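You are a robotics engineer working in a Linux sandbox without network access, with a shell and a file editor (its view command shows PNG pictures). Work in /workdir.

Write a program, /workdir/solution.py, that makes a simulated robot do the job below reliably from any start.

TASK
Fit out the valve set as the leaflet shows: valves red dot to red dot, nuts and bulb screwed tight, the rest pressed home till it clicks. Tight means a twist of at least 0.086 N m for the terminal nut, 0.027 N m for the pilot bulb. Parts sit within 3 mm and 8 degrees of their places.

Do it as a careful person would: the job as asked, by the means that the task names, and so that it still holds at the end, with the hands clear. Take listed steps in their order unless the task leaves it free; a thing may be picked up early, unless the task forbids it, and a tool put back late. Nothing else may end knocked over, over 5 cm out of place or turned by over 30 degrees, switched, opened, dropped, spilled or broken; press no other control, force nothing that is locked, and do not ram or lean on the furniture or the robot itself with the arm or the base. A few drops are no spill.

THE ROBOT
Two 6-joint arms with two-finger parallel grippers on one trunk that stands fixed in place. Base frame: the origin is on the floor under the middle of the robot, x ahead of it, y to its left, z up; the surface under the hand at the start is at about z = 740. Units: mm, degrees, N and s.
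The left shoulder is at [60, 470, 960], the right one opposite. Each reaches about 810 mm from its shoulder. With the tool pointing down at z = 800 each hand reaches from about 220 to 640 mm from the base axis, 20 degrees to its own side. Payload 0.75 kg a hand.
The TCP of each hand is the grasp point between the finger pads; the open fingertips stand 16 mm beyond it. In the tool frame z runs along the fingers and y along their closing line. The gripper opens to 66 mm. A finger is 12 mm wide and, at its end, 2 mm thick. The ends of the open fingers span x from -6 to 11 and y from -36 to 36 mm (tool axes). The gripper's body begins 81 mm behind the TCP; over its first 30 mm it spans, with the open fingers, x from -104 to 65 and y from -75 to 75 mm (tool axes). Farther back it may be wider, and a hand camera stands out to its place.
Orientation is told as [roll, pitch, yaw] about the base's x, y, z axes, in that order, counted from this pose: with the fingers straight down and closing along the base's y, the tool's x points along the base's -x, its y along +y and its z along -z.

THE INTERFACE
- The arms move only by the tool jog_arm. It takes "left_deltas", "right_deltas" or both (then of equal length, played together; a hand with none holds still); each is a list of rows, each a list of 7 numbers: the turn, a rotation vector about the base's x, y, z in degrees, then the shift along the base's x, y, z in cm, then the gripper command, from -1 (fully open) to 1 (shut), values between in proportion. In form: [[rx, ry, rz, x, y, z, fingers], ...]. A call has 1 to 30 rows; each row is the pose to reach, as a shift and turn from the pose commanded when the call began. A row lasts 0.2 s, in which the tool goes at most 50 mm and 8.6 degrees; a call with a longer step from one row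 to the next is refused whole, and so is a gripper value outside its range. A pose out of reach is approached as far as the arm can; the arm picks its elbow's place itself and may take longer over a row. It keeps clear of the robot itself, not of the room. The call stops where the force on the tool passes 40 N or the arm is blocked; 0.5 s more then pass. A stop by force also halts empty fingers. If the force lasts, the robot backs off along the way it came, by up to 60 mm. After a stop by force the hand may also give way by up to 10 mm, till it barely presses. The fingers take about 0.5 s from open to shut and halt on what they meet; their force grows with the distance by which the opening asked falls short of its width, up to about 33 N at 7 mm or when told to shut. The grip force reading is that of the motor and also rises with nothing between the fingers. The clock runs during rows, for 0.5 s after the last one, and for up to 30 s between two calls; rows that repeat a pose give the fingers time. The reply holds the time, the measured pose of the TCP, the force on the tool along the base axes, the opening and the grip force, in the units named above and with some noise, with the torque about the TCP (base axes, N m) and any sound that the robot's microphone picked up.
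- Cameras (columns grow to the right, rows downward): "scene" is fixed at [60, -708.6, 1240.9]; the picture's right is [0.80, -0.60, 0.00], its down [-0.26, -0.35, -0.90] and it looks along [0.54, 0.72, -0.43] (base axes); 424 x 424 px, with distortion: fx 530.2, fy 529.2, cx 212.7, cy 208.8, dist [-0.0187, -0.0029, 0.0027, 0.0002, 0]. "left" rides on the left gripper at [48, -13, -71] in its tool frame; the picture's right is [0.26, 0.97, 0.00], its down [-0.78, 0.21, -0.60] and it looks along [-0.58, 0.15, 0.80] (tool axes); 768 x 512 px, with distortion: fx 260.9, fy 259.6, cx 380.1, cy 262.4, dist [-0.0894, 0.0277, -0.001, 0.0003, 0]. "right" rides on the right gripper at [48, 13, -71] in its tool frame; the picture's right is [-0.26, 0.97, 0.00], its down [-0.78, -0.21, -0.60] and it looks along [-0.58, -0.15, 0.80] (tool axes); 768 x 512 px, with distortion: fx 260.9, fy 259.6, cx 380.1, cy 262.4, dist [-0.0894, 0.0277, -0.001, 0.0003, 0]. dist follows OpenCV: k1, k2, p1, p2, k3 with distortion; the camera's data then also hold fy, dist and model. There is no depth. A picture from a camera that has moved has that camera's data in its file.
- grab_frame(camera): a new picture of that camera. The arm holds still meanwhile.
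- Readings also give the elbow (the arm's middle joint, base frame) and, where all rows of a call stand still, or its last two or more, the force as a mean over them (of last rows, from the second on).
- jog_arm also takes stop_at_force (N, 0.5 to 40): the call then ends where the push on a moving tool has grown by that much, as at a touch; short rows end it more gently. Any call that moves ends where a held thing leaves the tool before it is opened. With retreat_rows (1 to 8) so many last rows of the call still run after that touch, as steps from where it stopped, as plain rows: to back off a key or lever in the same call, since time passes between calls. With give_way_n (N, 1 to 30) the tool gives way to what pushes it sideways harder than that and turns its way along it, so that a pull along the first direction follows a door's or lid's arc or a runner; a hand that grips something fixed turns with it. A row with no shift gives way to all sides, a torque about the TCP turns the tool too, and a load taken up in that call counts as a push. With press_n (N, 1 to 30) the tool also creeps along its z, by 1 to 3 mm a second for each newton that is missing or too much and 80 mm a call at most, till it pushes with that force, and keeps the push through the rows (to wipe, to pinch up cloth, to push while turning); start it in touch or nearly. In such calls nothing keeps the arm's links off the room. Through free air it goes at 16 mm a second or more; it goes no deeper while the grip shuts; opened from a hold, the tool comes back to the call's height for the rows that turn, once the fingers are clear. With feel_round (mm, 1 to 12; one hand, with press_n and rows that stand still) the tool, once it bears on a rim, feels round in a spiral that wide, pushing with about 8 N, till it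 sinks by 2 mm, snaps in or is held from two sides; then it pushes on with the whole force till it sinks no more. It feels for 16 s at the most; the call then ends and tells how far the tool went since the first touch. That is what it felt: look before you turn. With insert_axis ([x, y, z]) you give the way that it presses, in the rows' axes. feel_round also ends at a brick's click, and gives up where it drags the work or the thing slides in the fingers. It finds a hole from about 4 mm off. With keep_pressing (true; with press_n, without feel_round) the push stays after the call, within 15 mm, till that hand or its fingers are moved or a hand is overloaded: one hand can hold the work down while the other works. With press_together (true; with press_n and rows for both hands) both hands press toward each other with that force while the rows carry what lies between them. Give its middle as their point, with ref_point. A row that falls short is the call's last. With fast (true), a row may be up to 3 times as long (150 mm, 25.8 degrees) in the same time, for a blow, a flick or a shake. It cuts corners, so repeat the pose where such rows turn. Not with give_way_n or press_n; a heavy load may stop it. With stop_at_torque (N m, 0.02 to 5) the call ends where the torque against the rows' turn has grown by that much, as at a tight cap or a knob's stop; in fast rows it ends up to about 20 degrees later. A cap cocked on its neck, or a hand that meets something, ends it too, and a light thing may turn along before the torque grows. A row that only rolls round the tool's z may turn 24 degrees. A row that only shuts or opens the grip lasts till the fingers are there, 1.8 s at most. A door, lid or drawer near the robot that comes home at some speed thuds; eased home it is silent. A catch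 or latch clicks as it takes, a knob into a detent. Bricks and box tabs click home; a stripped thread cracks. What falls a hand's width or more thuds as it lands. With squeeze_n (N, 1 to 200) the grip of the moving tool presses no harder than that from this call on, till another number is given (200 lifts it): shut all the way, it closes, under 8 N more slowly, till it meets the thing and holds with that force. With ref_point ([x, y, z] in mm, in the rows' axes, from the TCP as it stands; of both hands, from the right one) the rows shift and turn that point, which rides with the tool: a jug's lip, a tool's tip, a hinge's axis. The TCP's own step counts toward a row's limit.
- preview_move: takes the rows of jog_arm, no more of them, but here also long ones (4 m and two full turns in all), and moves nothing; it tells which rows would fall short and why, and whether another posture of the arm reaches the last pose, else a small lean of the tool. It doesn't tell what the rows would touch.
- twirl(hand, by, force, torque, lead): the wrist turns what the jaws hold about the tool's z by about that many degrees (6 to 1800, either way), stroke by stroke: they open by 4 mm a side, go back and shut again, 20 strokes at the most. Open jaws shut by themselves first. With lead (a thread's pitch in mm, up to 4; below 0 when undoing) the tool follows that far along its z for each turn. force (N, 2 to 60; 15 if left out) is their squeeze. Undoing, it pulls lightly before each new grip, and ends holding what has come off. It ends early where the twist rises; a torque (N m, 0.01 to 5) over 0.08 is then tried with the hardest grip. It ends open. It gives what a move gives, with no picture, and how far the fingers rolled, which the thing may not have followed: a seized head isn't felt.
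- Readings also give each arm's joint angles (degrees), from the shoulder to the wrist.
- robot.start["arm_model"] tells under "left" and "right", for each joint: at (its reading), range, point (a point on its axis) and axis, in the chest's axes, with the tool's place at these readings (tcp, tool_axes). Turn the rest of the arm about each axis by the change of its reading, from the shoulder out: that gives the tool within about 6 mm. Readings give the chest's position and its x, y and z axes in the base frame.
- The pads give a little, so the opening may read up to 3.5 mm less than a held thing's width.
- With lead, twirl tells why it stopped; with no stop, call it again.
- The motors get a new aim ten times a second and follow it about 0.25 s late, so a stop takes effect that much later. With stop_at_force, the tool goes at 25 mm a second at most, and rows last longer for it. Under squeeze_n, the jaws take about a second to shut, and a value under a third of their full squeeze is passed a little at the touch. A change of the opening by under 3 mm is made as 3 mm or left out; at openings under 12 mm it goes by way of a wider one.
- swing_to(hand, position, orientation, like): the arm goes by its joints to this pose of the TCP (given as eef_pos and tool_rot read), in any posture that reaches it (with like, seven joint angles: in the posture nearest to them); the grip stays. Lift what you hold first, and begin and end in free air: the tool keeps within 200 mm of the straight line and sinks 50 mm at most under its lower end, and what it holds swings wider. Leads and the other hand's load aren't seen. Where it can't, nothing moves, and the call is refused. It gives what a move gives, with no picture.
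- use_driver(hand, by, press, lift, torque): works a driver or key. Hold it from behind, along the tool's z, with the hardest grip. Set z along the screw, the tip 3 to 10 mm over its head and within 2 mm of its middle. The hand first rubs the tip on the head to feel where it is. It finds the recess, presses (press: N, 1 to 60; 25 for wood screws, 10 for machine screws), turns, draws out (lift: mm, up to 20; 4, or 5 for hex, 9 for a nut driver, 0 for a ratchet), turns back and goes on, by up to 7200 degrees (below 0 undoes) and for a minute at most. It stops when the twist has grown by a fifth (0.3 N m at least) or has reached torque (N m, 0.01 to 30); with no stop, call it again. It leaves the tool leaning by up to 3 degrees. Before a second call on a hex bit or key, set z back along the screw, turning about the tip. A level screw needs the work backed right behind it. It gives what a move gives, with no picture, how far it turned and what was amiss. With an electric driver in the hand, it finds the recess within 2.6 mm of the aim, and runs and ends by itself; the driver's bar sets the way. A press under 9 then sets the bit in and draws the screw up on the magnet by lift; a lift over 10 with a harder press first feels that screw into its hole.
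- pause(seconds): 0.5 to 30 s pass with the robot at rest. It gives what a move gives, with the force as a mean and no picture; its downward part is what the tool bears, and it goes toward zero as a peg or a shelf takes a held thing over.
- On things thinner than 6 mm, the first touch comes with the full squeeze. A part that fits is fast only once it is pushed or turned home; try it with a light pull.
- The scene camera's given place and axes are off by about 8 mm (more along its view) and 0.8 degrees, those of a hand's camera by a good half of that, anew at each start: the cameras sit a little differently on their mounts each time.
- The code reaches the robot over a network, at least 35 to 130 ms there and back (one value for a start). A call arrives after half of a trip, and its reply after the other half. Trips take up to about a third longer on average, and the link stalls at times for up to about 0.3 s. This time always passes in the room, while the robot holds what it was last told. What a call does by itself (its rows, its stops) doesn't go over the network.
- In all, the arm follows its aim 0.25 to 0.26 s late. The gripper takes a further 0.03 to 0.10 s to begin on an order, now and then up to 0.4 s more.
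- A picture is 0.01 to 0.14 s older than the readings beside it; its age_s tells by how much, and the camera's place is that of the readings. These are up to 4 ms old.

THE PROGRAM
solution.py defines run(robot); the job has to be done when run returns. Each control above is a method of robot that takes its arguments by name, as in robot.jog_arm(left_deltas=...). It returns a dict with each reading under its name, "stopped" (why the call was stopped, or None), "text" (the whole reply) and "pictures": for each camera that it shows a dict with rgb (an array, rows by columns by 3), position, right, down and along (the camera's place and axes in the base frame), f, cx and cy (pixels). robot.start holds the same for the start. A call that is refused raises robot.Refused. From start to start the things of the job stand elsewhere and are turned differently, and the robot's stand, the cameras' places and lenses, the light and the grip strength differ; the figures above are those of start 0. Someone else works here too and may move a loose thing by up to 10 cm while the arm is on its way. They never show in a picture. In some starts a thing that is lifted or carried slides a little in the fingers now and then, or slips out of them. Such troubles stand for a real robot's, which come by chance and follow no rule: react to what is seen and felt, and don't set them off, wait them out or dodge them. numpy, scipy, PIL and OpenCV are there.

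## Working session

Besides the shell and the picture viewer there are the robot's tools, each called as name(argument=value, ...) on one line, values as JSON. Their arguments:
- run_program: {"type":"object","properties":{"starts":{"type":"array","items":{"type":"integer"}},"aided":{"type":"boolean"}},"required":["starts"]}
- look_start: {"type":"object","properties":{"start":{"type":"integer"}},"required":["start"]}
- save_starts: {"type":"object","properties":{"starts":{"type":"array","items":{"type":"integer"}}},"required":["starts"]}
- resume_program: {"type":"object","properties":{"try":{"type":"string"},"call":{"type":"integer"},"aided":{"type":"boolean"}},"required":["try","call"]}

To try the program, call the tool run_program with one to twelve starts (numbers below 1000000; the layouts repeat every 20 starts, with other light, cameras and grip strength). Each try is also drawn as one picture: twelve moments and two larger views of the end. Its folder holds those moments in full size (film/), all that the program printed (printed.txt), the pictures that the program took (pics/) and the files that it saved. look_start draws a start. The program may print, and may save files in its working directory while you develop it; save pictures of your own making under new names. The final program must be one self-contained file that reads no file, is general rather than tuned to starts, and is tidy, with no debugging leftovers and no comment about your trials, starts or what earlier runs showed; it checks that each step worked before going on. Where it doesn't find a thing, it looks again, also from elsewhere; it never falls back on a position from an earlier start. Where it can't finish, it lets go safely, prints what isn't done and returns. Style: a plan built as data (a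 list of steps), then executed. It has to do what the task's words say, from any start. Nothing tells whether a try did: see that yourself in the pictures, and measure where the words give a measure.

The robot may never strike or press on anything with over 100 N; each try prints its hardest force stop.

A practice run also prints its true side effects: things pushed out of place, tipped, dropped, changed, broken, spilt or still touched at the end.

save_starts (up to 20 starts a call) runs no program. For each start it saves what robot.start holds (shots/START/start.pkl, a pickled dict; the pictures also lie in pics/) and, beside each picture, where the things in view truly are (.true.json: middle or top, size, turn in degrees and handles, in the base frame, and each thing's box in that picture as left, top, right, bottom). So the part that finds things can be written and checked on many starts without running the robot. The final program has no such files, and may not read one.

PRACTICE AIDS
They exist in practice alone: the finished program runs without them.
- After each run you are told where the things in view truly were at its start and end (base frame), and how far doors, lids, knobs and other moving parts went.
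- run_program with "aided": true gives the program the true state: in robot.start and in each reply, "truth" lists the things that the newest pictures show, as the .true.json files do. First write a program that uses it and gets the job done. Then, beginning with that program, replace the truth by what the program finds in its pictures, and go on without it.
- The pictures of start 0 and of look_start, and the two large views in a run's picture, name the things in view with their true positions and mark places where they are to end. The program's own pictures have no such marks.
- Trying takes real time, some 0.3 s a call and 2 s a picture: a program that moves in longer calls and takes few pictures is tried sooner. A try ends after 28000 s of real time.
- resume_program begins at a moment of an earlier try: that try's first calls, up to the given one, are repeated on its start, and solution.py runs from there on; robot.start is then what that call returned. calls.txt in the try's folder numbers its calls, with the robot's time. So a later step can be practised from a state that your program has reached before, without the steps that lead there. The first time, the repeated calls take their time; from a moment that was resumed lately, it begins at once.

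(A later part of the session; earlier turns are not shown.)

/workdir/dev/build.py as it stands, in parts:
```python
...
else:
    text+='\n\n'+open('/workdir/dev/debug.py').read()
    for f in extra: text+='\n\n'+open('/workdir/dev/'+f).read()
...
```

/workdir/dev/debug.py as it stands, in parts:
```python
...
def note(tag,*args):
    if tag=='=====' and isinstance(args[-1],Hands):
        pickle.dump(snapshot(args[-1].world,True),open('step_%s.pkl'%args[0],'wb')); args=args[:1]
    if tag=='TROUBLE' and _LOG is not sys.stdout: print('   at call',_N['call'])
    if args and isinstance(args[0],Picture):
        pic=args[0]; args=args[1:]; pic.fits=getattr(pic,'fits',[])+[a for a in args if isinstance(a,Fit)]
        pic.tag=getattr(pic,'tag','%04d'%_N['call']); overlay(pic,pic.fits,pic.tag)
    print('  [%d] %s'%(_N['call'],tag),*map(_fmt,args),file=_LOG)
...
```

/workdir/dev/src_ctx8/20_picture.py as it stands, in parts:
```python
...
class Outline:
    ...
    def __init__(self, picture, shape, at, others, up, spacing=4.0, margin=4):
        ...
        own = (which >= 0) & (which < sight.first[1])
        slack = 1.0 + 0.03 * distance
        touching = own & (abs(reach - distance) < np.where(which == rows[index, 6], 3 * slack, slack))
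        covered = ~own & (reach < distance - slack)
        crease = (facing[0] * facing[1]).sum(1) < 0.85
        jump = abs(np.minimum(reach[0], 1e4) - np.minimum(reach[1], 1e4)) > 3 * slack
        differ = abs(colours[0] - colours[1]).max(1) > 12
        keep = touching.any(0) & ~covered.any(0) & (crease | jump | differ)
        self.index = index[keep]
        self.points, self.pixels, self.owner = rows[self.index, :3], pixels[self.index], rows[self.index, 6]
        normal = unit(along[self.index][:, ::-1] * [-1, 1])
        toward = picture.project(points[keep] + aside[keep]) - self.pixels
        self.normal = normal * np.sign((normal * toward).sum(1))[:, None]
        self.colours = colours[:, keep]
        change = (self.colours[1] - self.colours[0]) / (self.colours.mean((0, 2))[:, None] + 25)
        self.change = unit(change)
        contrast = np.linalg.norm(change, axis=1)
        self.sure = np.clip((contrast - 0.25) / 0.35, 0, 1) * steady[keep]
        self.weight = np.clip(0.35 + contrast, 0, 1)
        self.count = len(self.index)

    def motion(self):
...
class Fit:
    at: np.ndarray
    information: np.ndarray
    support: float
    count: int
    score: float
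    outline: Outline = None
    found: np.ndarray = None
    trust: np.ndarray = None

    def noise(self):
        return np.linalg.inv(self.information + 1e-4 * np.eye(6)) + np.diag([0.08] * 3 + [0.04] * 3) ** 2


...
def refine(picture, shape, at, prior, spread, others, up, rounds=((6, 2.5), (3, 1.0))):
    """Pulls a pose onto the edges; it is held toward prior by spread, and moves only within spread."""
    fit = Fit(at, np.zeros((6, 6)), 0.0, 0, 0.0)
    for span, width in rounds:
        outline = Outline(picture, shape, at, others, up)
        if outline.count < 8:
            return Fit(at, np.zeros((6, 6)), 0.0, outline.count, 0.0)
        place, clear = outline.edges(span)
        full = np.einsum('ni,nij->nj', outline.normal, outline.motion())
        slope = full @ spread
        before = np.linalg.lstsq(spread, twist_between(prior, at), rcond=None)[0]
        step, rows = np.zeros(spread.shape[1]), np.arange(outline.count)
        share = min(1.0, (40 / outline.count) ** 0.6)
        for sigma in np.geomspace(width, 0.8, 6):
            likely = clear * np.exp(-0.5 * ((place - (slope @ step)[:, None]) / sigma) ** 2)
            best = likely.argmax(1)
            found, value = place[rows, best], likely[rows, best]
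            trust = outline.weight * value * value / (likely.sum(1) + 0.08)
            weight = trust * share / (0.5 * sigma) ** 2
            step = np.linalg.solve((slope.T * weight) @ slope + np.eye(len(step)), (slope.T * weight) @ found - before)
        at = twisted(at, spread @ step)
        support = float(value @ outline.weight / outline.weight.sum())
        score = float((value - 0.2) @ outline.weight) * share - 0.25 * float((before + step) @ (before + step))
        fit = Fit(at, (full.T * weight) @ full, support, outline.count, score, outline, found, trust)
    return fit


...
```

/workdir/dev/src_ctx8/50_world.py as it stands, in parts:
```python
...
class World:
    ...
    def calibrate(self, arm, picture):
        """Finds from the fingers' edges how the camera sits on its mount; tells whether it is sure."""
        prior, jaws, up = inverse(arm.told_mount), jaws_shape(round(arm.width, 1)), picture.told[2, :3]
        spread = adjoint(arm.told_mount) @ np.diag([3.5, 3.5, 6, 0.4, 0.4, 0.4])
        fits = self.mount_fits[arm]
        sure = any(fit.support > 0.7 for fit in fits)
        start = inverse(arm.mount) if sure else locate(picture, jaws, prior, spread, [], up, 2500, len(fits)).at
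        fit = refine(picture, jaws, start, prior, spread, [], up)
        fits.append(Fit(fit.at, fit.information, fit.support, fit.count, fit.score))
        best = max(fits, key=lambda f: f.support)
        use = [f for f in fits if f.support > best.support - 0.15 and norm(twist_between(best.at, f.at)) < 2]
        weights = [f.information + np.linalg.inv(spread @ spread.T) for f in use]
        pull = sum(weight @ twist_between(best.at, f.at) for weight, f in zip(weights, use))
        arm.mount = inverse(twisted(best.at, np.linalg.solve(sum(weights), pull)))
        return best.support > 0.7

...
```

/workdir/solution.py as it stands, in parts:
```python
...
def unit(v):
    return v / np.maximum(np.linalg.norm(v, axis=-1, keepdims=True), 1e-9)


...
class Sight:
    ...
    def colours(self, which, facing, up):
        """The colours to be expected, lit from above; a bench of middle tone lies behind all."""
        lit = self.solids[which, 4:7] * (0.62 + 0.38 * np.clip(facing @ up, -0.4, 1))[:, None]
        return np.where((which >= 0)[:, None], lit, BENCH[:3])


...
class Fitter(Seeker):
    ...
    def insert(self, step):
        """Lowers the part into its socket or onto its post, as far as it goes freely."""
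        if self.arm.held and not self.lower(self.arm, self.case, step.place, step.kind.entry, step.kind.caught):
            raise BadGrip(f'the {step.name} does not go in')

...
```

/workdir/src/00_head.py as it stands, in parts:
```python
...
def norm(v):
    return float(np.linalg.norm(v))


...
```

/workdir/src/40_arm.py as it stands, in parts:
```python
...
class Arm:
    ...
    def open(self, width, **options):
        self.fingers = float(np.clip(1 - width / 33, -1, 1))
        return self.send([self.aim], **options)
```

```bash
cd /workdir; sed -n 1,40p dev/debug.py | cut -c1-200
```

```text
import time, pickle, os, sys
np.set_printoptions(precision=2,suppress=True,linewidth=220)
_LOG=open('log.txt','w',buffering=1) if os.path.basename(os.getcwd())!='workdir' else sys.stdout
_N=dict(call=0,ov=0,t=0.0); CALLS=[]
def _fmt(a):
    if isinstance(a,Fit): return 'sup %.2f n %d'%(a.support,a.count)
    if isinstance(a,(float,np.floating)): return '%.2f'%a
    if isinstance(a,Thing): return a.name
    return str(a)
def overlay(pic,fits,name):
    im=cv2.resize((((pic.rgb/255.)**.7)*255).astype('u1'),None,fx=2,fy=2,interpolation=cv2.INTER_CUBIC)
    for o in fits:
        if o.outline is None: continue
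        px=pic.project(carry(o.at,o.outline.points))
        for p,t,n in zip(px,o.trust,o.outline.normal):
            a=((p+.5)*2-.5); d=n[::-1]*[-1,1]*1.2
            cv2.line(im,tuple(((a-d)*16).astype(int)),tuple(((a+d)*16).astype(int)),(0,255,0) if t>.15 else (255,0,255),1,cv2.LINE_AA,4)
    os.makedirs('ov',exist_ok=True); cv2.imwrite('ov/%s.jpg'%name,im[::-1,::-1,::-1],[cv2.IMWRITE_JPEG_QUALITY,88])
def note(tag,*args):
    if tag=='=====' and isinstance(args[-1],Hands):
        pickle.dump(snapshot(args[-1].world,True),open('step_%s.pkl'%args[0],'wb')); args=args[:1]
    if tag=='TROUBLE' and _LOG is not sys.stdout: print('   at call',_N['call'])
    if args and isinstance(args[0],Picture):
        pic=args[0]; args=args[1:]; pic.fits=getattr(pic,'fits',[])+[a for a in args if isinstance(a,Fit)]
        pic.tag=getattr(pic,'tag','%04d'%_N['call']); overlay(pic,pic.fits,pic.tag)
    print('  [%d] %s'%(_N['call'],tag),*map(_fmt,args),file=_LOG)
class Spy:
    def __init__(s,robot): s._r=robot; s.start=robot.start; s.Refused=robot.Refused; s.last=robot.start
    def __getattr__(s,name):
        f=getattr(s._r,name)
        def call(**kw):
            try: r=f(**kw)
            except s.Refused as e:
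                print('REFUSED',name,e,file=_LOG); raise
            _N['call']+=1; _N['pics']=_N.get('pics',0)+(name=='grab_frame')
            if 'truth' in r: s.truth=r['truth']
            if 'time' not in r and ('heard' in r.get('text','') or _N['call']<4): print(_N['call'],'grab',list(r),r.get('text'),file=_LOG)
            if 'time' in r:
                k=kw.get('hand') or ('left' if 'left_deltas' in kw else 'right'); s.last=r
                extra=[l for l in r['text'].split('\n') if l and not l.startswith(('left_','right_','time','chest','left joints','right joints','truth'))]
```

```bash
cd /workdir; python - <<'E'
import sys; sys.path.insert(0,'/workdir/dev'); from sub import *
sub('src/20_picture.py',"""    outline: Outline = None
    found: np.ndarray = None
    trust: np.ndarray = None
""","""    outline: Outline = None
""")
sub('src/20_picture.py',"""outline.count, score, outline, found, trust)
""","""outline.count, score, outline)
        note('trust', fit, trust)
""")
sub('src/20_picture.py',"""        self.index = index[keep]
        self.points, self.pixels, self.owner = rows[self.index, :3], pixels[self.index], rows[self.index, 6]
        normal = unit(along[self.index][:, ::-1] * [-1, 1])
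""","""        index = index[keep]
        self.points, self.pixels, self.count = rows[index, :3], pixels[index], len(index)
        normal = unit(along[index][:, ::-1] * [-1, 1])
""")
sub('src/20_picture.py',"""        self.count = len(self.index)
""","")
sub('src/20_picture.py',"""        self.colours = colours[:, keep]
        change = (self.colours[1] - self.colours[0]) / (self.colours.mean((0, 2))[:, None] + 25)
""","""        colours = colours[:, keep]
        change = (colours[1] - colours[0]) / (colours.mean((0, 2))[:, None] + 25)
""")
sub('src/50_world.py',"fits.append(Fit(fit.at, fit.information, fit.support, fit.count, fit.score))","fits.append(replace(fit, outline=None))")
sub('dev/debug.py',"def note(tag,*args):\n","def note(tag,*args):\n    if tag=='trust': args[0].trust=args[1]; return\n")
E
grep -n "\.colours\b\|\.index\b" src/*.py | cut -c1-140; python dev/build.py final; cp solution.py dev/final_a.py
```

```text
src/20_picture.py:79:        colours = sight.colours(which, facing, up).reshape(2, count, 3)
src/70_hands.py:156:        note('held', [s is spread for s in spreads].index(True), 'depth', self.depth_error, 'change', np.linalg.solve(in
src/75_seeker.py:37:        miss = seen - np.log(sight.colours(which, facing, up) + 25)
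2029 lines
```

run_program(starts=[504,505,507,510,512,513,515,516,509,520,538,523])

```text
start 504: the program ran to its end; ended at 1435 s after 999 calls; force stops 0; side effects: none; picture: runs/024_start504/film.png
truly, at the start (base frame, mm): valve set case middle [483.0, -5.0, 777.0], turned -97.0 degrees; copper strap middle [559.0, -269.0, 760.0], turned -78.0 degrees; silvered valve middle [527.0, 233.0, 791.0], turned -74.0 degrees; silvered valve middle [650.0, 269.0, 791.0], turned -74.0 degrees; silvered valve middle [466.0, 215.0, 791.0], turned -74.0 degrees; blue valve middle [589.0, 251.0, 791.0], turned -74.0 degrees; red coil middle [614.0, 318.0, 787.0], turned -74.0 degrees; green coil middle [470.0, 277.0, 787.0], turned -74.0 degrees; yellow coil middle [542.0, 298.0, 787.0], turned -74.0 degrees; plug-in condenser middle [620.0, -315.0, 773.0], turned -78.0 degrees; resistor cartridge middle [608.0, -259.0, 754.0], turned -78.0 degrees; tuning wheel middle [670.0, -241.0, 758.0], turned -78.0 degrees; tuning wheel middle [682.0, -300.0, 758.0], turned -78.0 degrees; small knob middle [519.0, -273.0, 756.0], turned -78.0 degrees; small knob middle [532.0, -332.0, 756.0], turned -78.0 degrees; terminal nut middle [479.0, -281.0, 753.0], turned -78.0 degrees
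truly, at the end (base frame, mm): valve set case middle [482.0, -5.0, 777.0], turned -97.0 degrees; copper strap middle [409.0, -100.0, 808.0], turned -98.0 degrees; silvered valve middle [547.0, 24.0, 837.0], turned -97.0 degrees; silvered valve middle [556.0, 95.0, 837.0], turned -97.0 degrees; silvered valve middle [537.0, -48.0, 837.0], turned -97.0 degrees; blue valve middle [527.0, -121.0, 837.0], turned -98.0 degrees; red coil middle [499.0, 114.0, 832.0], turned -98.0 degrees; green coil middle [493.0, 68.0, 832.0], turned -99.0 degrees; yellow coil middle [487.0, 23.0, 832.0], turned -96.0 degrees; plug-in condenser middle [474.0, -83.0, 816.0], turned -98.0 degrees; resistor cartridge middle [480.0, -30.0, 802.0], turned -97.0 degrees; tuning wheel middle [438.0, 116.0, 804.0], turned -24.0 degrees; tuning wheel middle [431.0, 59.0, 804.0], turned -37.0 degrees; small knob middle [423.0, 6.0, 803.0], turned -9.0 degrees; small knob middle [418.0, -31.0, 803.0], turned -37.0 degrees; terminal nut middle [412.0, -77.0, 811.0], turned 5.0 degrees
copper strap: the left knob is not where it was
green coil: the green coil has left the fingers
All parts are fitted.

start 505: the program ran to its end; ended at 1392 s after 938 calls; force stops 0; side effects: none; picture: runs/024_start505/film.png
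truly, at the start (base frame, mm): valve set case middle [501.0, 2.0, 777.0], turned -90.0 degrees; copper strap middle [574.0, -264.0, 760.0], turned -92.0 degrees; silvered valve middle [464.0, 279.0, 791.0], turned -111.0 degrees; silvered valve middle [584.0, 234.0, 791.0], turned -111.0 degrees; silvered valve middle [404.0, 302.0, 791.0], turned -111.0 degrees; blue valve middle [524.0, 257.0, 791.0], turned -111.0 degrees; red coil middle [585.0, 296.0, 787.0], turned -111.0 degrees; green coil middle [445.0, 349.0, 787.0], turned -111.0 degrees; yellow coil middle [515.0, 322.0, 787.0], turned -111.0 degrees; plug-in condenser middle [622.0, -324.0, 773.0], turned -92.0 degrees; resistor cartridge middle [623.0, -266.0, 754.0], turned -92.0 degrees; tuning wheel middle [688.0, -264.0, 758.0], turned -92.0 degrees; tuning wheel middle [686.0, -324.0, 758.0], turned -92.0 degrees; small knob middle [534.0, -259.0, 756.0], turned -92.0 degrees; small knob middle [532.0, -319.0, 756.0], turned -92.0 degrees; terminal nut middle [493.0, -258.0, 753.0], turned -92.0 degrees
truly, at the end (base frame, mm): valve set case middle [498.0, 1.0, 777.0], turned -91.0 degrees; copper strap middle [437.0, -102.0, 808.0], turned -91.0 degrees; silvered valve middle [560.0, 37.0, 837.0], turned -91.0 degrees; silvered valve middle [560.0, 109.0, 837.0], turned -91.0 degrees; silvered valve middle [559.0, -35.0, 837.0], turned -91.0 degrees; blue valve middle [558.0, -108.0, 837.0], turned -90.0 degrees; red coil middle [502.0, 121.0, 832.0], turned -90.0 degrees; green coil middle [501.0, 75.0, 832.0], turned -91.0 degrees; yellow coil middle [501.0, 29.0, 832.0], turned -90.0 degrees; plug-in condenser middle [499.0, -77.0, 816.0], turned -91.0 degrees; resistor cartridge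 middle [500.0, -25.0, 803.0], turned -91.0 degrees; tuning wheel middle [442.0, 117.0, 804.0], turned -16.0 degrees; tuning wheel middle [441.0, 59.0, 804.0], turned -43.0 degrees; small knob middle [438.0, 6.0, 803.0], turned -62.0 degrees; small knob middle [438.0, -32.0, 803.0], turned -60.0 degrees; terminal nut middle [437.0, -78.0, 811.0], turned -4.0 degrees
left knob: the left knob is not where it was
All parts are fitted.

start 507: the program ran to its end; ended at 1550 s after 1146 calls; force stops 0; side effects: none; picture: runs/024_start507/film.png
truly, at the start (base frame, mm): valve set case middle [562.0, 6.0, 777.0], turned -89.0 degrees; copper strap middle [523.0, -273.0, 760.0], turned -75.0 degrees; silvered valve middle [541.0, 249.0, 791.0], turned -66.0 degrees; silvered valve middle [658.0, 301.0, 791.0], turned -66.0 degrees; silvered valve middle [483.0, 222.0, 791.0], turned -66.0 degrees; blue valve middle [599.0, 275.0, 791.0], turned -66.0 degrees; red coil middle [615.0, 345.0, 787.0], turned -66.0 degrees; green coil middle [478.0, 284.0, 787.0], turned -66.0 degrees; yellow coil middle [546.0, 315.0, 787.0], turned -66.0 degrees; plug-in condenser middle [586.0, -315.0, 773.0], turned -75.0 degrees; resistor cartridge middle [571.0, -260.0, 754.0], turned -75.0 degrees; tuning wheel middle [632.0, -239.0, 758.0], turned -75.0 degrees; tuning wheel middle [648.0, -297.0, 758.0], turned -75.0 degrees; small knob middle [483.0, -279.0, 756.0], turned -75.0 degrees; small knob middle [499.0, -337.0, 756.0], turned -75.0 degrees; terminal nut middle [444.0, -290.0, 753.0], turned -75.0 degrees
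truly, at the end (base frame, mm): valve set case middle [560.0, 5.0, 777.0], turned -90.0 degrees; copper strap middle [502.0, -99.0, 808.0], turned -90.0 degrees; silvered valve middle [621.0, 42.0, 837.0], turned -89.0 degrees; silvered valve middle [619.0, 116.0, 838.0], turned -91.0 degrees; silvered valve middle [620.0, -31.0, 837.0], turned -90.0 degrees; blue valve middle [622.0, -104.0, 837.0], turned -89.0 degrees; red coil middle [561.0, 125.0, 832.0], turned -89.0 degrees; green coil middle [562.0, 79.0, 832.0], turned -89.0 degrees; yellow coil middle [562.0, 33.0, 832.0], turned -88.0 degrees; plug-in condenser middle [563.0, -73.0, 816.0], turned -90.0 degrees; resistor cartridge middle [563.0, -21.0, 802.0], turned -90.0 degrees; tuning wheel middle [501.0, 119.0, 804.0], turned 1.0 degrees; tuning wheel middle [502.0, 61.0, 804.0], turned -59.0 degrees; small knob middle [500.0, 8.0, 803.0], turned -105.0 degrees; small knob middle [501.0, -30.0, 803.0], turned -14.0 degrees; terminal nut middle [501.0, -76.0, 811.0], turned 177.0 degrees
All parts are fitted.

start 510: the program ran to its end; ended at 1464 s after 1009 calls; force stops 0; side effects: none; picture: runs/024_start510/film.png
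truly, at the start (base frame, mm): valve set case middle [533.0, -1.0, 777.0], turned -79.0 degrees; copper strap middle [479.0, -254.0, 760.0], turned -110.0 degrees; silvered valve middle [458.0, 261.0, 791.0], turned -90.0 degrees; silvered valve middle [586.0, 260.0, 791.0], turned -90.0 degrees; silvered valve middle [394.0, 261.0, 791.0], turned -90.0 degrees; blue valve middle [522.0, 261.0, 791.0], turned -90.0 degrees; red coil middle [565.0, 318.0, 787.0], turned -90.0 degrees; green coil middle [415.0, 319.0, 787.0], turned -90.0 degrees; yellow coil middle [490.0, 319.0, 787.0], turned -90.0 degrees; plug-in condenser middle [507.0, -326.0, 773.0], turned -110.0 degrees; resistor cartridge middle [526.0, -271.0, 754.0], turned -110.0 degrees; tuning wheel middle [588.0, -289.0, 758.0], turned -110.0 degrees; tuning wheel middle [568.0, -345.0, 758.0], turned -110.0 degrees; small knob middle [443.0, -237.0, 756.0], turned -110.0 degrees; small knob middle [423.0, -294.0, 756.0], turned -110.0 degrees; terminal nut middle [404.0, -223.0, 753.0], turned -110.0 degrees
truly, at the end (base frame, mm): valve set case middle [531.0, -3.0, 777.0], turned -79.0 degrees; silvered valve middle [585.0, 45.0, 837.0], turned -80.0 degrees; silvered valve middle [571.0, 115.0, 837.0], turned -80.0 degrees; silvered valve middle [598.0, -27.0, 837.0], turned -79.0 degrees; blue valve middle [611.0, -98.0, 837.0], turned -79.0 degrees; red coil middle [511.0, 116.0, 832.0], turned -80.0 degrees; green coil middle [519.0, 70.0, 832.0], turned 102.0 degrees; yellow coil middle [528.0, 25.0, 832.0], turned -79.0 degrees; plug-in condenser middle [547.0, -79.0, 816.0], turned -80.0 degrees; resistor cartridge middle [538.0, -29.0, 802.0], turned -79.0 degrees; tuning wheel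 middle [453.0, 100.0, 804.0], turned -4.0 degrees; tuning wheel middle [463.0, 43.0, 804.0], turned -26.0 degrees; small knob middle [471.0, -10.0, 803.0], turned -64.0 degrees; small knob middle [478.0, -47.0, 803.0], turned -79.0 degrees; terminal nut middle [487.0, -92.0, 811.0], turned -23.0 degrees; terminal nut middle [495.0, -138.0, 811.0], turned -28.0 degrees
All parts are fitted.

start 512: the program ran to its end; ended at 1498 s after 1092 calls; force stops 0; side effects: none; picture: runs/024_start512/film.png
truly, at the start (base frame, mm): valve set case middle [557.0, 2.0, 777.0], turned -92.0 degrees; copper strap middle [471.0, -245.0, 760.0], turned -86.0 degrees; silvered valve middle [457.0, 229.0, 791.0], turned -78.0 degrees; silvered valve middle [582.0, 256.0, 791.0], turned -78.0 degrees; silvered valve middle [395.0, 215.0, 791.0], turned -78.0 degrees; blue valve middle [520.0, 242.0, 791.0], turned -78.0 degrees; red coil middle [549.0, 308.0, 787.0], turned -78.0 degrees; green coil middle [403.0, 276.0, 787.0], turned -78.0 degrees; yellow coil middle [476.0, 292.0, 787.0], turned -78.0 degrees; plug-in condenser middle [524.0, -300.0, 773.0], turned -86.0 degrees; resistor cartridge middle [520.0, -242.0, 754.0], turned -86.0 degrees; tuning wheel middle [584.0, -234.0, 758.0], turned -86.0 degrees; tuning wheel middle [588.0, -294.0, 758.0], turned -86.0 degrees; small knob middle [431.0, -244.0, 756.0], turned -86.0 degrees; small knob middle [434.0, -304.0, 756.0], turned -86.0 degrees; terminal nut middle [390.0, -246.0, 753.0], turned -86.0 degrees
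truly, at the end (base frame, mm): valve set case middle [554.0, 0.0, 777.0], turned -93.0 degrees; copper strap middle [489.0, -99.0, 808.0], turned -93.0 degrees; silvered valve middle [616.0, 34.0, 837.0], turned -93.0 degrees; silvered valve middle [618.0, 107.0, 838.0], turned -93.0 degrees; silvered valve middle [611.0, -39.0, 838.0], turned -93.0 degrees; blue valve middle [610.0, -111.0, 837.0], turned -92.0 degrees; red coil middle [561.0, 120.0, 832.0], turned -93.0 degrees; green coil middle [559.0, 74.0, 832.0], turned -92.0 degrees; yellow coil middle [557.0, 28.0, 832.0], turned -93.0 degrees; plug-in condenser middle [552.0, -78.0, 816.0], turned -93.0 degrees; resistor cartridge middle [554.0, -26.0, 802.0], turned -93.0 degrees; tuning wheel middle [501.0, 118.0, 804.0], turned -19.0 degrees; tuning wheel middle [498.0, 60.0, 804.0], turned -122.0 degrees; small knob middle [494.0, 7.0, 803.0], turned -123.0 degrees; small knob middle [492.0, -31.0, 803.0], turned -107.0 degrees; terminal nut middle [490.0, -77.0, 811.0], turned -65.0 degrees
left wheel: the left wheel is not where it was
All parts are fitted.

start 513: the program ran to its end; ended at 1412 s after 999 calls; force stops 0; side effects: none; picture: runs/024_start513/film.png
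truly, at the start (base frame, mm): valve set case middle [524.0, 8.0, 777.0], turned -87.0 degrees; copper strap middle [447.0, -240.0, 760.0], turned -99.0 degrees; silvered valve middle [399.0, 235.0, 791.0], turned -91.0 degrees; silvered valve middle [527.0, 234.0, 791.0], turned -91.0 degrees; silvered valve middle [335.0, 235.0, 791.0], turned -91.0 degrees; blue valve middle [463.0, 234.0, 791.0], turned -91.0 degrees; red coil middle [506.0, 292.0, 787.0], turned -91.0 degrees; green coil middle [356.0, 293.0, 787.0], turned -91.0 degrees; yellow coil middle [431.0, 292.0, 787.0], turned -91.0 degrees; plug-in condenser middle [488.0, -305.0, 773.0], turned -99.0 degrees; resistor cartridge middle [496.0, -248.0, 754.0], turned -99.0 degrees; tuning wheel middle [560.0, -253.0, 758.0], turned -99.0 degrees; tuning wheel middle [551.0, -313.0, 758.0], turned -99.0 degrees; small knob middle [408.0, -230.0, 756.0], turned -99.0 degrees; small knob middle [399.0, -290.0, 756.0], turned -99.0 degrees; terminal nut middle [368.0, -224.0, 753.0], turned -99.0 degrees
truly, at the end (base frame, mm): valve set case middle [523.0, 7.0, 777.0], turned -87.0 degrees; copper strap middle [468.0, -98.0, 808.0], turned -88.0 degrees; silvered valve middle [581.0, 49.0, 838.0], turned -87.0 degrees; silvered valve middle [578.0, 119.0, 837.0], turned -87.0 degrees; silvered valve middle [585.0, -24.0, 837.0], turned -86.0 degrees; blue valve middle [589.0, -98.0, 837.0], turned -87.0 degrees; red coil middle [519.0, 127.0, 832.0], turned -87.0 degrees; green coil middle [521.0, 81.0, 832.0], turned -86.0 degrees; yellow coil middle [523.0, 36.0, 832.0], turned 94.0 degrees; plug-in condenser middle [528.0, -70.0, 816.0], turned -87.0 degrees; resistor cartridge middle [526.0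, -19.0, 802.0], turned -87.0 degrees; tuning wheel middle [459.0, 119.0, 804.0], turned -12.0 degrees; tuning wheel middle [462.0, 62.0, 804.0], turned -27.0 degrees; small knob middle [463.0, 9.0, 803.0], turned -43.0 degrees; small knob middle [464.0, -29.0, 803.0], turned -27.0 degrees; terminal nut middle [467.0, -75.0, 811.0], turned -16.0 degrees
All parts are fitted.

start 515: the program ran to its end; ended at 1563 s after 1113 calls; force stops 0; side effects: none; picture: runs/024_start515/film.png
truly, at the start (base frame, mm): valve set case middle [558.0, 8.0, 777.0], turned -86.0 degrees; copper strap middle [552.0, -248.0, 760.0], turned -107.0 degrees; silvered valve middle [470.0, 266.0, 791.0], turned -106.0 degrees; silvered valve middle [593.0, 232.0, 791.0], turned -106.0 degrees; silvered valve middle [408.0, 283.0, 791.0], turned -106.0 degrees; blue valve middle [531.0, 249.0, 791.0], turned -106.0 degrees; red coil middle [588.0, 293.0, 787.0], turned -106.0 degrees; green coil middle [444.0, 334.0, 787.0], turned -106.0 degrees; yellow coil middle [516.0, 313.0, 787.0], turned -106.0 degrees; plug-in condenser middle [584.0, -318.0, 773.0], turned -107.0 degrees; resistor cartridge middle [600.0, -262.0, 754.0], turned -107.0 degrees; tuning wheel middle [663.0, -277.0, 758.0], turned -107.0 degrees; tuning wheel middle [646.0, -334.0, 758.0], turned -107.0 degrees; small knob middle [515.0, -233.0, 756.0], turned -107.0 degrees; small knob middle [498.0, -290.0, 756.0], turned -107.0 degrees; terminal nut middle [476.0, -221.0, 753.0], turned -107.0 degrees
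truly, at the end (base frame, mm): valve set case middle [556.0, 7.0, 777.0], turned -87.0 degrees; silvered valve middle [615.0, 47.0, 837.0], turned -87.0 degrees; silvered valve middle [610.0, 119.0, 837.0], turned -87.0 degrees; silvered valve middle [619.0, -26.0, 837.0], turned -87.0 degrees; blue valve middle [623.0, -98.0, 837.0], turned -86.0 degrees; red coil middle [551.0, 127.0, 832.0], turned -86.0 degrees; green coil middle [554.0, 81.0, 832.0], turned 94.0 degrees; yellow coil middle [557.0, 35.0, 832.0], turned -87.0 degrees; plug-in condenser middle [563.0, -71.0, 816.0], turned -87.0 degrees; resistor cartridge middle [560.0, -18.0, 802.0], turned -87.0 degrees; tuning wheel middle [492.0, 118.0, 804.0], turned -27.0 degrees; tuning wheel middle [495.0, 60.0, 804.0], turned -41.0 degrees; small knob middle [496.0, 7.0, 803.0], turned -117.0 degrees; small knob middle [498.0, -31.0, 803.0], turned -117.0 degrees; terminal nut middle [501.0, -76.0, 811.0], turned -60.0 degrees; pilot bulb middle [565.0, -117.0, 811.0], turned -74.0 degrees
All parts are fitted.

start 516: the program ran to its end; ended at 1472 s after 973 calls; force stops 0; side effects: none; picture: runs/024_start516/film.png
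truly, at the start (base frame, mm): valve set case middle [506.0, -10.0, 777.0], turned -95.0 degrees; copper strap middle [525.0, -243.0, 760.0], turned -82.0 degrees; silvered valve middle [483.0, 224.0, 791.0], turned -92.0 degrees; silvered valve middle [611.0, 219.0, 791.0], turned -92.0 degrees; silvered valve middle [419.0, 226.0, 791.0], turned -92.0 degrees; blue valve middle [547.0, 222.0, 791.0], turned -92.0 degrees; red coil middle [592.0, 278.0, 787.0], turned -92.0 degrees; green coil middle [442.0, 283.0, 787.0], turned -92.0 degrees; yellow coil middle [517.0, 281.0, 787.0], turned -92.0 degrees; plug-in condenser middle [582.0, -294.0, 773.0], turned -82.0 degrees; resistor cartridge middle [574.0, -236.0, 754.0], turned -82.0 degrees; tuning wheel middle [637.0, -224.0, 758.0], turned -82.0 degrees; tuning wheel middle [646.0, -283.0, 758.0], turned -82.0 degrees; small knob middle [485.0, -244.0, 756.0], turned -82.0 degrees; small knob middle [493.0, -304.0, 756.0], turned -82.0 degrees; terminal nut middle [444.0, -250.0, 753.0], turned -82.0 degrees
truly, at the end (base frame, mm): valve set case middle [503.0, -11.0, 777.0], turned -96.0 degrees; copper strap middle [432.0, -108.0, 808.0], turned -96.0 degrees; silvered valve middle [568.0, 19.0, 837.0], turned -97.0 degrees; silvered valve middle [575.0, 90.0, 837.0], turned -96.0 degrees; silvered valve middle [560.0, -53.0, 837.0], turned -96.0 degrees; blue valve middle [552.0, -123.0, 837.0], turned -96.0 degrees; red coil middle [518.0, 108.0, 832.0], turned -95.0 degrees; green coil middle [513.0, 62.0, 832.0], turned -95.0 degrees; yellow coil middle [508.0, 16.0, 832.0], turned -97.0 degrees; plug-in condenser middle [497.0, -89.0, 816.0], turned -96.0 degrees; resistor cartridge middle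 [502.0, -36.0, 802.0], turned -96.0 degrees; tuning wheel middle [457.0, 109.0, 804.0], turned -21.0 degrees; tuning wheel middle [451.0, 51.0, 804.0], turned -51.0 degrees; small knob middle [444.0, -1.0, 803.0], turned -51.0 degrees; small knob middle [440.0, -39.0, 803.0], turned -51.0 degrees; terminal nut middle [435.0, -85.0, 811.0], turned 6.0 degrees
All parts are fitted.

start 509: the program ran to its end; ended at 1345 s after 943 calls; force stops 0; side effects: none; picture: runs/024_start509/film.png
truly, at the start (base frame, mm): valve set case middle [498.0, -2.0, 777.0], turned -87.0 degrees; copper strap middle [526.0, -263.0, 760.0], turned -114.0 degrees; silvered valve middle [492.0, 274.0, 791.0], turned -99.0 degrees; silvered valve middle [618.0, 253.0, 791.0], turned -99.0 degrees; silvered valve middle [428.0, 284.0, 791.0], turned -99.0 degrees; blue valve middle [555.0, 263.0, 791.0], turned -99.0 degrees; red coil middle [606.0, 314.0, 787.0], turned -99.0 degrees; green coil middle [458.0, 338.0, 787.0], turned -99.0 degrees; yellow coil middle [532.0, 326.0, 787.0], turned -99.0 degrees; plug-in condenser middle [548.0, -337.0, 773.0], turned -114.0 degrees; resistor cartridge middle [571.0, -284.0, 754.0], turned -114.0 degrees; tuning wheel middle [632.0, -306.0, 758.0], turned -114.0 degrees; tuning wheel middle [607.0, -361.0, 758.0], turned -114.0 degrees; small knob middle [491.0, -243.0, 756.0], turned -114.0 degrees; small knob middle [467.0, -298.0, 756.0], turned -114.0 degrees; terminal nut middle [454.0, -226.0, 753.0], turned -114.0 degrees
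truly, at the end (base frame, mm): valve set case middle [496.0, -3.0, 777.0], turned -87.0 degrees; copper strap middle [442.0, -109.0, 808.0], turned -87.0 degrees; silvered valve middle [553.0, 35.0, 838.0], turned -87.0 degrees; silvered valve middle [552.0, 107.0, 837.0], turned -87.0 degrees; silvered valve middle [559.0, -35.0, 837.0], turned -87.0 degrees; blue valve middle [562.0, -109.0, 837.0], turned -86.0 degrees; red coil middle [492.0, 117.0, 832.0], turned -87.0 degrees; green coil middle [494.0, 71.0, 832.0], turned -88.0 degrees; yellow coil middle [497.0, 25.0, 832.0], turned -86.0 degrees; plug-in condenser middle [502.0, -81.0, 816.0], turned -87.0 degrees; resistor cartridge middle [500.0, -30.0, 802.0], turned -87.0 degrees; tuning wheel middle [432.0, 109.0, 804.0], turned -103.0 degrees; tuning wheel middle [435.0, 51.0, 804.0], turned -57.0 degrees; small knob middle [436.0, -2.0, 803.0], turned -102.0 degrees; small knob middle [438.0, -40.0, 803.0], turned -87.0 degrees; terminal nut middle [440.0, -86.0, 811.0], turned -30.0 degrees
green coil: the green coil has left the fingers
All parts are fitted.

start 520: the program ran to its end; ended at 1584 s after 1132 calls; force stops 0; side effects: none; picture: runs/024_start520/film.png
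truly, at the start (base frame, mm): valve set case middle [566.0, -2.0, 777.0], turned -86.0 degrees; copper strap middle [503.0, -246.0, 760.0], turned -94.0 degrees; silvered valve middle [473.0, 233.0, 791.0], turned -85.0 degrees; silvered valve middle [600.0, 244.0, 791.0], turned -85.0 degrees; silvered valve middle [409.0, 228.0, 791.0], turned -85.0 degrees; blue valve middle [536.0, 239.0, 791.0], turned -85.0 degrees; red coil middle [575.0, 300.0, 787.0], turned -85.0 degrees; green coil middle [425.0, 288.0, 787.0], turned -85.0 degrees; yellow coil middle [500.0, 294.0, 787.0], turned -85.0 degrees; plug-in condenser middle [549.0, -308.0, 773.0], turned -94.0 degrees; resistor cartridge middle [553.0, -250.0, 754.0], turned -94.0 degrees; tuning wheel middle [617.0, -250.0, 758.0], turned -94.0 degrees; tuning wheel middle [613.0, -310.0, 758.0], turned -94.0 degrees; small knob middle [464.0, -240.0, 756.0], turned -94.0 degrees; small knob middle [460.0, -299.0, 756.0], turned -94.0 degrees; terminal nut middle [423.0, -237.0, 753.0], turned -94.0 degrees
truly, at the end (base frame, mm): valve set case middle [560.0, -5.0, 777.0], turned -89.0 degrees; silvered valve middle [619.0, 33.0, 837.0], turned -88.0 degrees; silvered valve middle [618.0, 105.0, 837.0], turned -88.0 degrees; silvered valve middle [621.0, -41.0, 837.0], turned -88.0 degrees; blue valve middle [624.0, -113.0, 837.0], turned -88.0 degrees; red coil middle [559.0, 115.0, 832.0], turned -88.0 degrees; green coil middle [560.0, 69.0, 832.0], turned 93.0 degrees; yellow coil middle [561.0, 23.0, 832.0], turned -89.0 degrees; plug-in condenser middle [564.0, -83.0, 816.0], turned -88.0 degrees; resistor cartridge middle [563.0, -30.0, 802.0], turned -89.0 degrees; tuning wheel middle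 [500.0, 108.0, 804.0], turned -29.0 degrees; tuning wheel middle [501.0, 50.0, 804.0], turned -134.0 degrees; small knob middle [500.0, -3.0, 803.0], turned -44.0 degrees; small knob middle [501.0, -41.0, 803.0], turned -44.0 degrees; pilot bulb middle [565.0, -129.0, 811.0], turned 2.0 degrees; valve rack middle [502.0, 265.0, 750.0], turned -85.0 degrees
All parts are fitted.

start 538: the program ran to its end; ended at 1390 s after 948 calls; force stops 0; side effects: none; picture: runs/024_start538/film.png
truly, at the start (base frame, mm): valve set case middle [492.0, -3.0, 777.0], turned -85.0 degrees; copper strap middle [543.0, -251.0, 760.0], turned -83.0 degrees; silvered valve middle [473.0, 222.0, 791.0], turned -86.0 degrees; silvered valve middle [601.0, 232.0, 791.0], turned -86.0 degrees; silvered valve middle [409.0, 217.0, 791.0], turned -86.0 degrees; blue valve middle [537.0, 227.0, 791.0], turned -86.0 degrees; red coil middle [575.0, 288.0, 787.0], turned -86.0 degrees; green coil middle [426.0, 276.0, 787.0], turned -86.0 degrees; yellow coil middle [500.0, 282.0, 787.0], turned -86.0 degrees; plug-in condenser middle [599.0, -303.0, 773.0], turned -83.0 degrees; resistor cartridge middle [592.0, -245.0, 754.0], turned -83.0 degrees; tuning wheel middle [655.0, -234.0, 758.0], turned -83.0 degrees; tuning wheel middle [662.0, -293.0, 758.0], turned -83.0 degrees; small knob middle [502.0, -252.0, 756.0], turned -83.0 degrees; small knob middle [510.0, -312.0, 756.0], turned -83.0 degrees; terminal nut middle [462.0, -257.0, 753.0], turned -83.0 degrees
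truly, at the end (base frame, mm): valve set case middle [491.0, -4.0, 777.0], turned -86.0 degrees; copper strap middle [440.0, -111.0, 808.0], turned -86.0 degrees; silvered valve middle [548.0, 38.0, 837.0], turned -87.0 degrees; silvered valve middle [544.0, 109.0, 837.0], turned -86.0 degrees; silvered valve middle [555.0, -35.0, 837.0], turned -86.0 degrees; blue valve middle [560.0, -108.0, 837.0], turned -86.0 degrees; red coil middle [484.0, 116.0, 832.0], turned -85.0 degrees; green coil middle [487.0, 70.0, 832.0], turned -86.0 degrees; yellow coil middle [491.0, 24.0, 832.0], turned -85.0 degrees; plug-in condenser middle [499.0, -81.0, 816.0], turned -86.0 degrees; resistor cartridge middle [495.0, -30.0, 802.0], turned -86.0 degrees; tuning wheel middle [424.0, 106.0, 804.0], turned -11.0 degrees; tuning wheel middle [429.0, 49.0, 804.0], turned -55.0 degrees; small knob middle [431.0, -4.0, 803.0], turned -55.0 degrees; small knob middle [434.0, -42.0, 803.0], turned -56.0 degrees; terminal nut middle [437.0, -88.0, 811.0], turned 15.0 degrees
All parts are fitted.

start 523: the program ran to its end; ended at 1343 s after 933 calls; force stops 0; side effects: none; picture: runs/024_start523/film.png
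truly, at the start (base frame, mm): valve set case middle [507.0, -1.0, 777.0], turned -95.0 degrees; copper strap middle [508.0, -238.0, 760.0], turned -88.0 degrees; silvered valve middle [471.0, 231.0, 791.0], turned -97.0 degrees; silvered valve middle [598.0, 216.0, 791.0], turned -97.0 degrees; silvered valve middle [407.0, 239.0, 791.0], turned -97.0 degrees; blue valve middle [535.0, 224.0, 791.0], turned -97.0 degrees; red coil middle [584.0, 276.0, 787.0], turned -97.0 degrees; green coil middle [435.0, 294.0, 787.0], turned -97.0 degrees; yellow coil middle [510.0, 285.0, 787.0], turned -97.0 degrees; plug-in condenser middle [560.0, -294.0, 773.0], turned -88.0 degrees; resistor cartridge middle [557.0, -236.0, 754.0], turned -88.0 degrees; tuning wheel middle [621.0, -230.0, 758.0], turned -88.0 degrees; tuning wheel middle [624.0, -290.0, 758.0], turned -88.0 degrees; small knob middle [468.0, -236.0, 756.0], turned -88.0 degrees; small knob middle [470.0, -296.0, 756.0], turned -88.0 degrees; terminal nut middle [427.0, -237.0, 753.0], turned -88.0 degrees
truly, at the end (base frame, mm): valve set case middle [505.0, -3.0, 777.0], turned -95.0 degrees; copper strap middle [436.0, -100.0, 808.0], turned -95.0 degrees; silvered valve middle [568.0, 29.0, 837.0], turned -96.0 degrees; silvered valve middle [575.0, 100.0, 837.0], turned -96.0 degrees; silvered valve middle [562.0, -44.0, 837.0], turned -96.0 degrees; blue valve middle [554.0, -117.0, 837.0], turned -95.0 degrees; red coil middle [518.0, 117.0, 832.0], turned -96.0 degrees; green coil middle [514.0, 71.0, 832.0], turned -96.0 degrees; yellow coil middle [510.0, 25.0, 832.0], turned -96.0 degrees; plug-in condenser middle [499.0, -80.0, 816.0], turned -96.0 degrees; resistor cartridge middle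 [504.0, -28.0, 802.0], turned -95.0 degrees; tuning wheel middle [458.0, 117.0, 804.0], turned -21.0 degrees; tuning wheel middle [453.0, 60.0, 804.0], turned -35.0 degrees; small knob middle [446.0, 7.0, 803.0], turned -35.0 degrees; small knob middle [442.0, -31.0, 803.0], turned -50.0 degrees; terminal nut middle [437.0, -77.0, 811.0], turned -9.0 degrees
All parts are fitted.
```

```bash
cd /workdir; cat > dev/truthfit.py <<'E'
import numpy as np,sys
# order: case(x,y,yaw); v2 v1 v3 blue red green yellow cond res whL whR knL knR nutL
SEAT=np.array([(-36,60.3),(-108,60.3),(36,60.3),(108,60.3),(-120,2),(-74,2),(-28,2),(78,2),(26,2),(-115,-58),(-57,-58),(-4,-60),(34,-60),(80,-60)])
NAMES='v2 v1 v3 blue red green yel cond res whL whR knL knR nut'.split()
allo=[]
for line in open(sys.argv[1]):
    t=line.split(); 
    if not t: continue
    v=np.array(t[1:],float); c=v[:3]; P=v[3:].reshape(-1,2); n=len(P); S=SEAT[:n]
    best=None
    for yaw in c[2]+np.arange(-.5,.51,.05):
        a=np.radians(yaw); R=np.array([[np.cos(a),-np.sin(a)],[np.sin(a),np.cos(a)]])
        use=[k for k in (4,5,6,7,9,10,11,12,13) if k<n]; d=P-S@R.T
        o=np.clip(np.r_[d[use],[c[:2]]].mean(0),c[:2]-.5,c[:2]+.5); e=(d-o)@R; w=np.array([.4 if k in(4,5,6) else 1 for k in use]); cost=(w*(e[use]**2).sum(1)).sum()
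        if best is None or cost<best[0]: best=(cost,e)
    e=best[1]; allo.append(np.r_[e,np.full((14-n,2),np.nan)])
    print(t[0],' '.join('%s(%.1f %.1f)'%(NAMES[k],*e[k]) for k in range(9)),'rest max %.1f'%np.linalg.norm(e[9:],axis=1).max())
A=np.array(allo)
for k in range(14): print(NAMES[k],'mean',np.nanmean(A[:,k],0).round(1),'sd',np.nanstd(A[:,k],0).round(1),'max %.1f'%np.nanmax(np.linalg.norm(A[:,k],axis=1)))
E
cat > dev/t024.txt <<'E'
504 482 -5 -97 547 24 556 95 537 -48 527 -121 499 114 493 68 487 23 474 -83 480 -30 438 116 431 59 423 6 418 -31 412 -77
505 498 1 -91 560 37 560 109 559 -35 558 -108 502 121 501 75 501 29 499 -77 500 -25 442 117 441 59 438 6 438 -32 437 -78
507 560 5 -90 621 42 619 116 620 -31 622 -104 561 125 562 79 562 33 563 -73 563 -21 501 119 502 61 500 8 501 -30 501 -76
510 531 -3 -79 585 45 571 115 598 -27 611 -98 511 116 519 70 528 25 547 -79 538 -29 453 100 463 43 471 -10 478 -47 487 -92
512 554 0 -93 616 34 618 107 611 -39 610 -111 561 120 559 74 557 28 552 -78 554 -26 501 118 498 60 494 7 492 -31 490 -77
513 523 7 -87 581 49 578 119 585 -24 589 -98 519 127 521 81 523 36 528 -70 526 -19 459 119 462 62 463 9 464 -29 467 -75
515 556 7 -87 615 47 610 119 619 -26 623 -98 551 127 554 81 557 35 563 -71 560 -18 492 118 495 60 496 7 498 -31 501 -76
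516 503 -11 -96 568 19 575 90 560 -53 552 -123 518 108 513 62 508 16 497 -89 502 -36 457 109 451 51 444 -1 440 -39 435 -85
509 496 -3 -87 553 35 552 107 559 -35 562 -109 492 117 494 71 497 25 502 -81 500 -30 432 109 435 51 436 -2 438 -40 440 -86
520 560 -5 -89 619 33 618 105 621 -41 624 -113 559 115 560 69 561 23 564 -83 563 -30 500 108 501 50 500 -3 501 -41
538 491 -4 -86 548 38 544 109 555 -35 560 -108 484 116 487 70 491 24 499 -81 495 -30 424 106 429 49 431 -4 434 -42 437 -88
523 505 -3 -95 568 29 575 100 562 -44 554 -117 518 117 514 71 510 25 499 -80 504 -28 458 117 453 60 446 7 442 -31 437 -77
E
python dev/truthfit.py dev/t024.txt
```

```text
504 v2(-0.8 0.9) v1(-0.4 1.0) v3(-0.2 -0.1) blue(1.5 -1.0) red(-0.2 0.4) green(0.2 0.2) yel(-0.4 -0.2) cond(0.4 -0.0) res(-1.0 -0.6) rest max 0.5
505 v2(-0.8 1.0) v1(-0.8 -0.1) v3(-0.8 1.0) blue(0.2 1.1) red(0.0 0.0) green(0.0 -0.3) yel(0.0 0.4) cond(0.1 -0.0) res(0.0 0.2) rest max 0.3
507 v2(-0.7 0.7) v1(-2.7 -0.6) v3(0.3 -0.9) blue(1.3 0.5) red(-0.2 -0.2) green(-0.2 0.4) yel(-0.2 -0.0) cond(-0.2 0.0) res(-0.2 0.5) rest max 0.5
510 v2(-1.0 1.6) v1(-0.3 0.7) v3(0.2 1.2) blue(0.4 1.0) red(-0.3 0.2) green(0.4 -0.4) yel(0.3 0.2) cond(-0.0 -0.1) res(1.2 0.2) rest max 0.6
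512 v2(-0.7 0.5) v1(-1.7 -0.9) v3(0.5 -1.2) blue(0.5 1.2) red(-0.0 -0.2) green(0.0 -0.0) yel(0.1 0.1) cond(0.2 0.0) res(0.1 -0.4) rest max 0.4
513 v2(-2.7 -0.0) v1(-0.7 0.3) v3(-1.5 0.5) blue(0.6 0.9) red(0.5 0.1) green(0.5 -0.1) yel(-0.5 -0.3) cond(-0.3 -0.4) res(0.6 0.1) rest max 0.6
515 v2(-0.7 0.7) v1(-0.8 -0.1) v3(0.4 0.4) blue(0.5 0.2) red(-0.3 -0.2) green(-0.2 0.1) yel(-0.1 0.4) cond(0.1 0.2) res(-1.0 0.3) rest max 0.6
516 v2(-0.9 1.1) v1(-0.2 0.8) v3(-0.4 0.6) blue(-2.0 -0.2) red(-0.2 0.5) green(0.0 0.3) yel(0.3 0.0) cond(-0.1 -0.1) res(-1.4 -0.6) rest max 0.4
509 v2(1.0 -1.4) v1(1.0 1.3) v3(-0.8 0.9) blue(1.3 0.1) red(-0.0 0.2) green(0.0 -0.2) yel(0.1 0.4) cond(0.2 -0.0) res(1.2 0.6) rest max 0.2
520 v2(-0.8 -0.5) v1(-0.8 0.3) v3(1.2 -0.3) blue(1.3 0.9) red(-0.3 -0.2) green(-0.2 -0.3) yel(-0.2 -0.4) cond(-0.2 -0.0) res(-1.2 0.3) rest max 0.7
538 v2(-1.2 -0.3) v1(-0.3 1.2) v3(0.1 1.1) blue(1.3 0.5) red(0.1 0.2) green(0.2 -0.3) yel(0.4 0.1) cond(-0.3 0.1) res(0.5 -0.0) rest max 0.6
523 v2(-1.6 -0.5) v1(-0.9 -0.4) v3(-0.3 0.5) blue(1.1 -0.5) red(-0.4 -0.4) green(-0.2 0.0) yel(-0.0 0.4) cond(-0.5 -0.5) res(-0.7 -0.5) rest max 0.7
v2 mean [-0.9  0.3] sd [0.8 0.8] max 2.7
v1 mean [-0.7  0.3] sd [0.9 0.7] max 2.8
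v3 mean [-0.1  0.3] sd [0.7 0.8] max 1.6
blue mean [0.7 0.4] sd [0.9 0.7] max 2.0
red mean [-0.1  0. ] sd [0.2 0.3] max 0.6
green mean [ 0.  -0.1] sd [0.2 0.2] max 0.5
yel mean [-0.   0.1] sd [0.3 0.3] max 0.5
cond mean [-0.1 -0.1] sd [0.2 0.2] max 0.6
res mean [-0.1 -0. ] sd [0.9 0.4] max 1.5
whL mean [ 0.2 -0. ] sd [0.3 0.3] max 0.7
whR mean [-0.1 -0. ] sd [0.3 0.2] max 0.5
knL mean [0.  0.1] sd [0.2 0.3] max 0.6
knR mean [0. 0.] sd [0.2 0.2] max 0.5
nut mean [-0. -0.] sd [0.3 0.3] max 0.7
```

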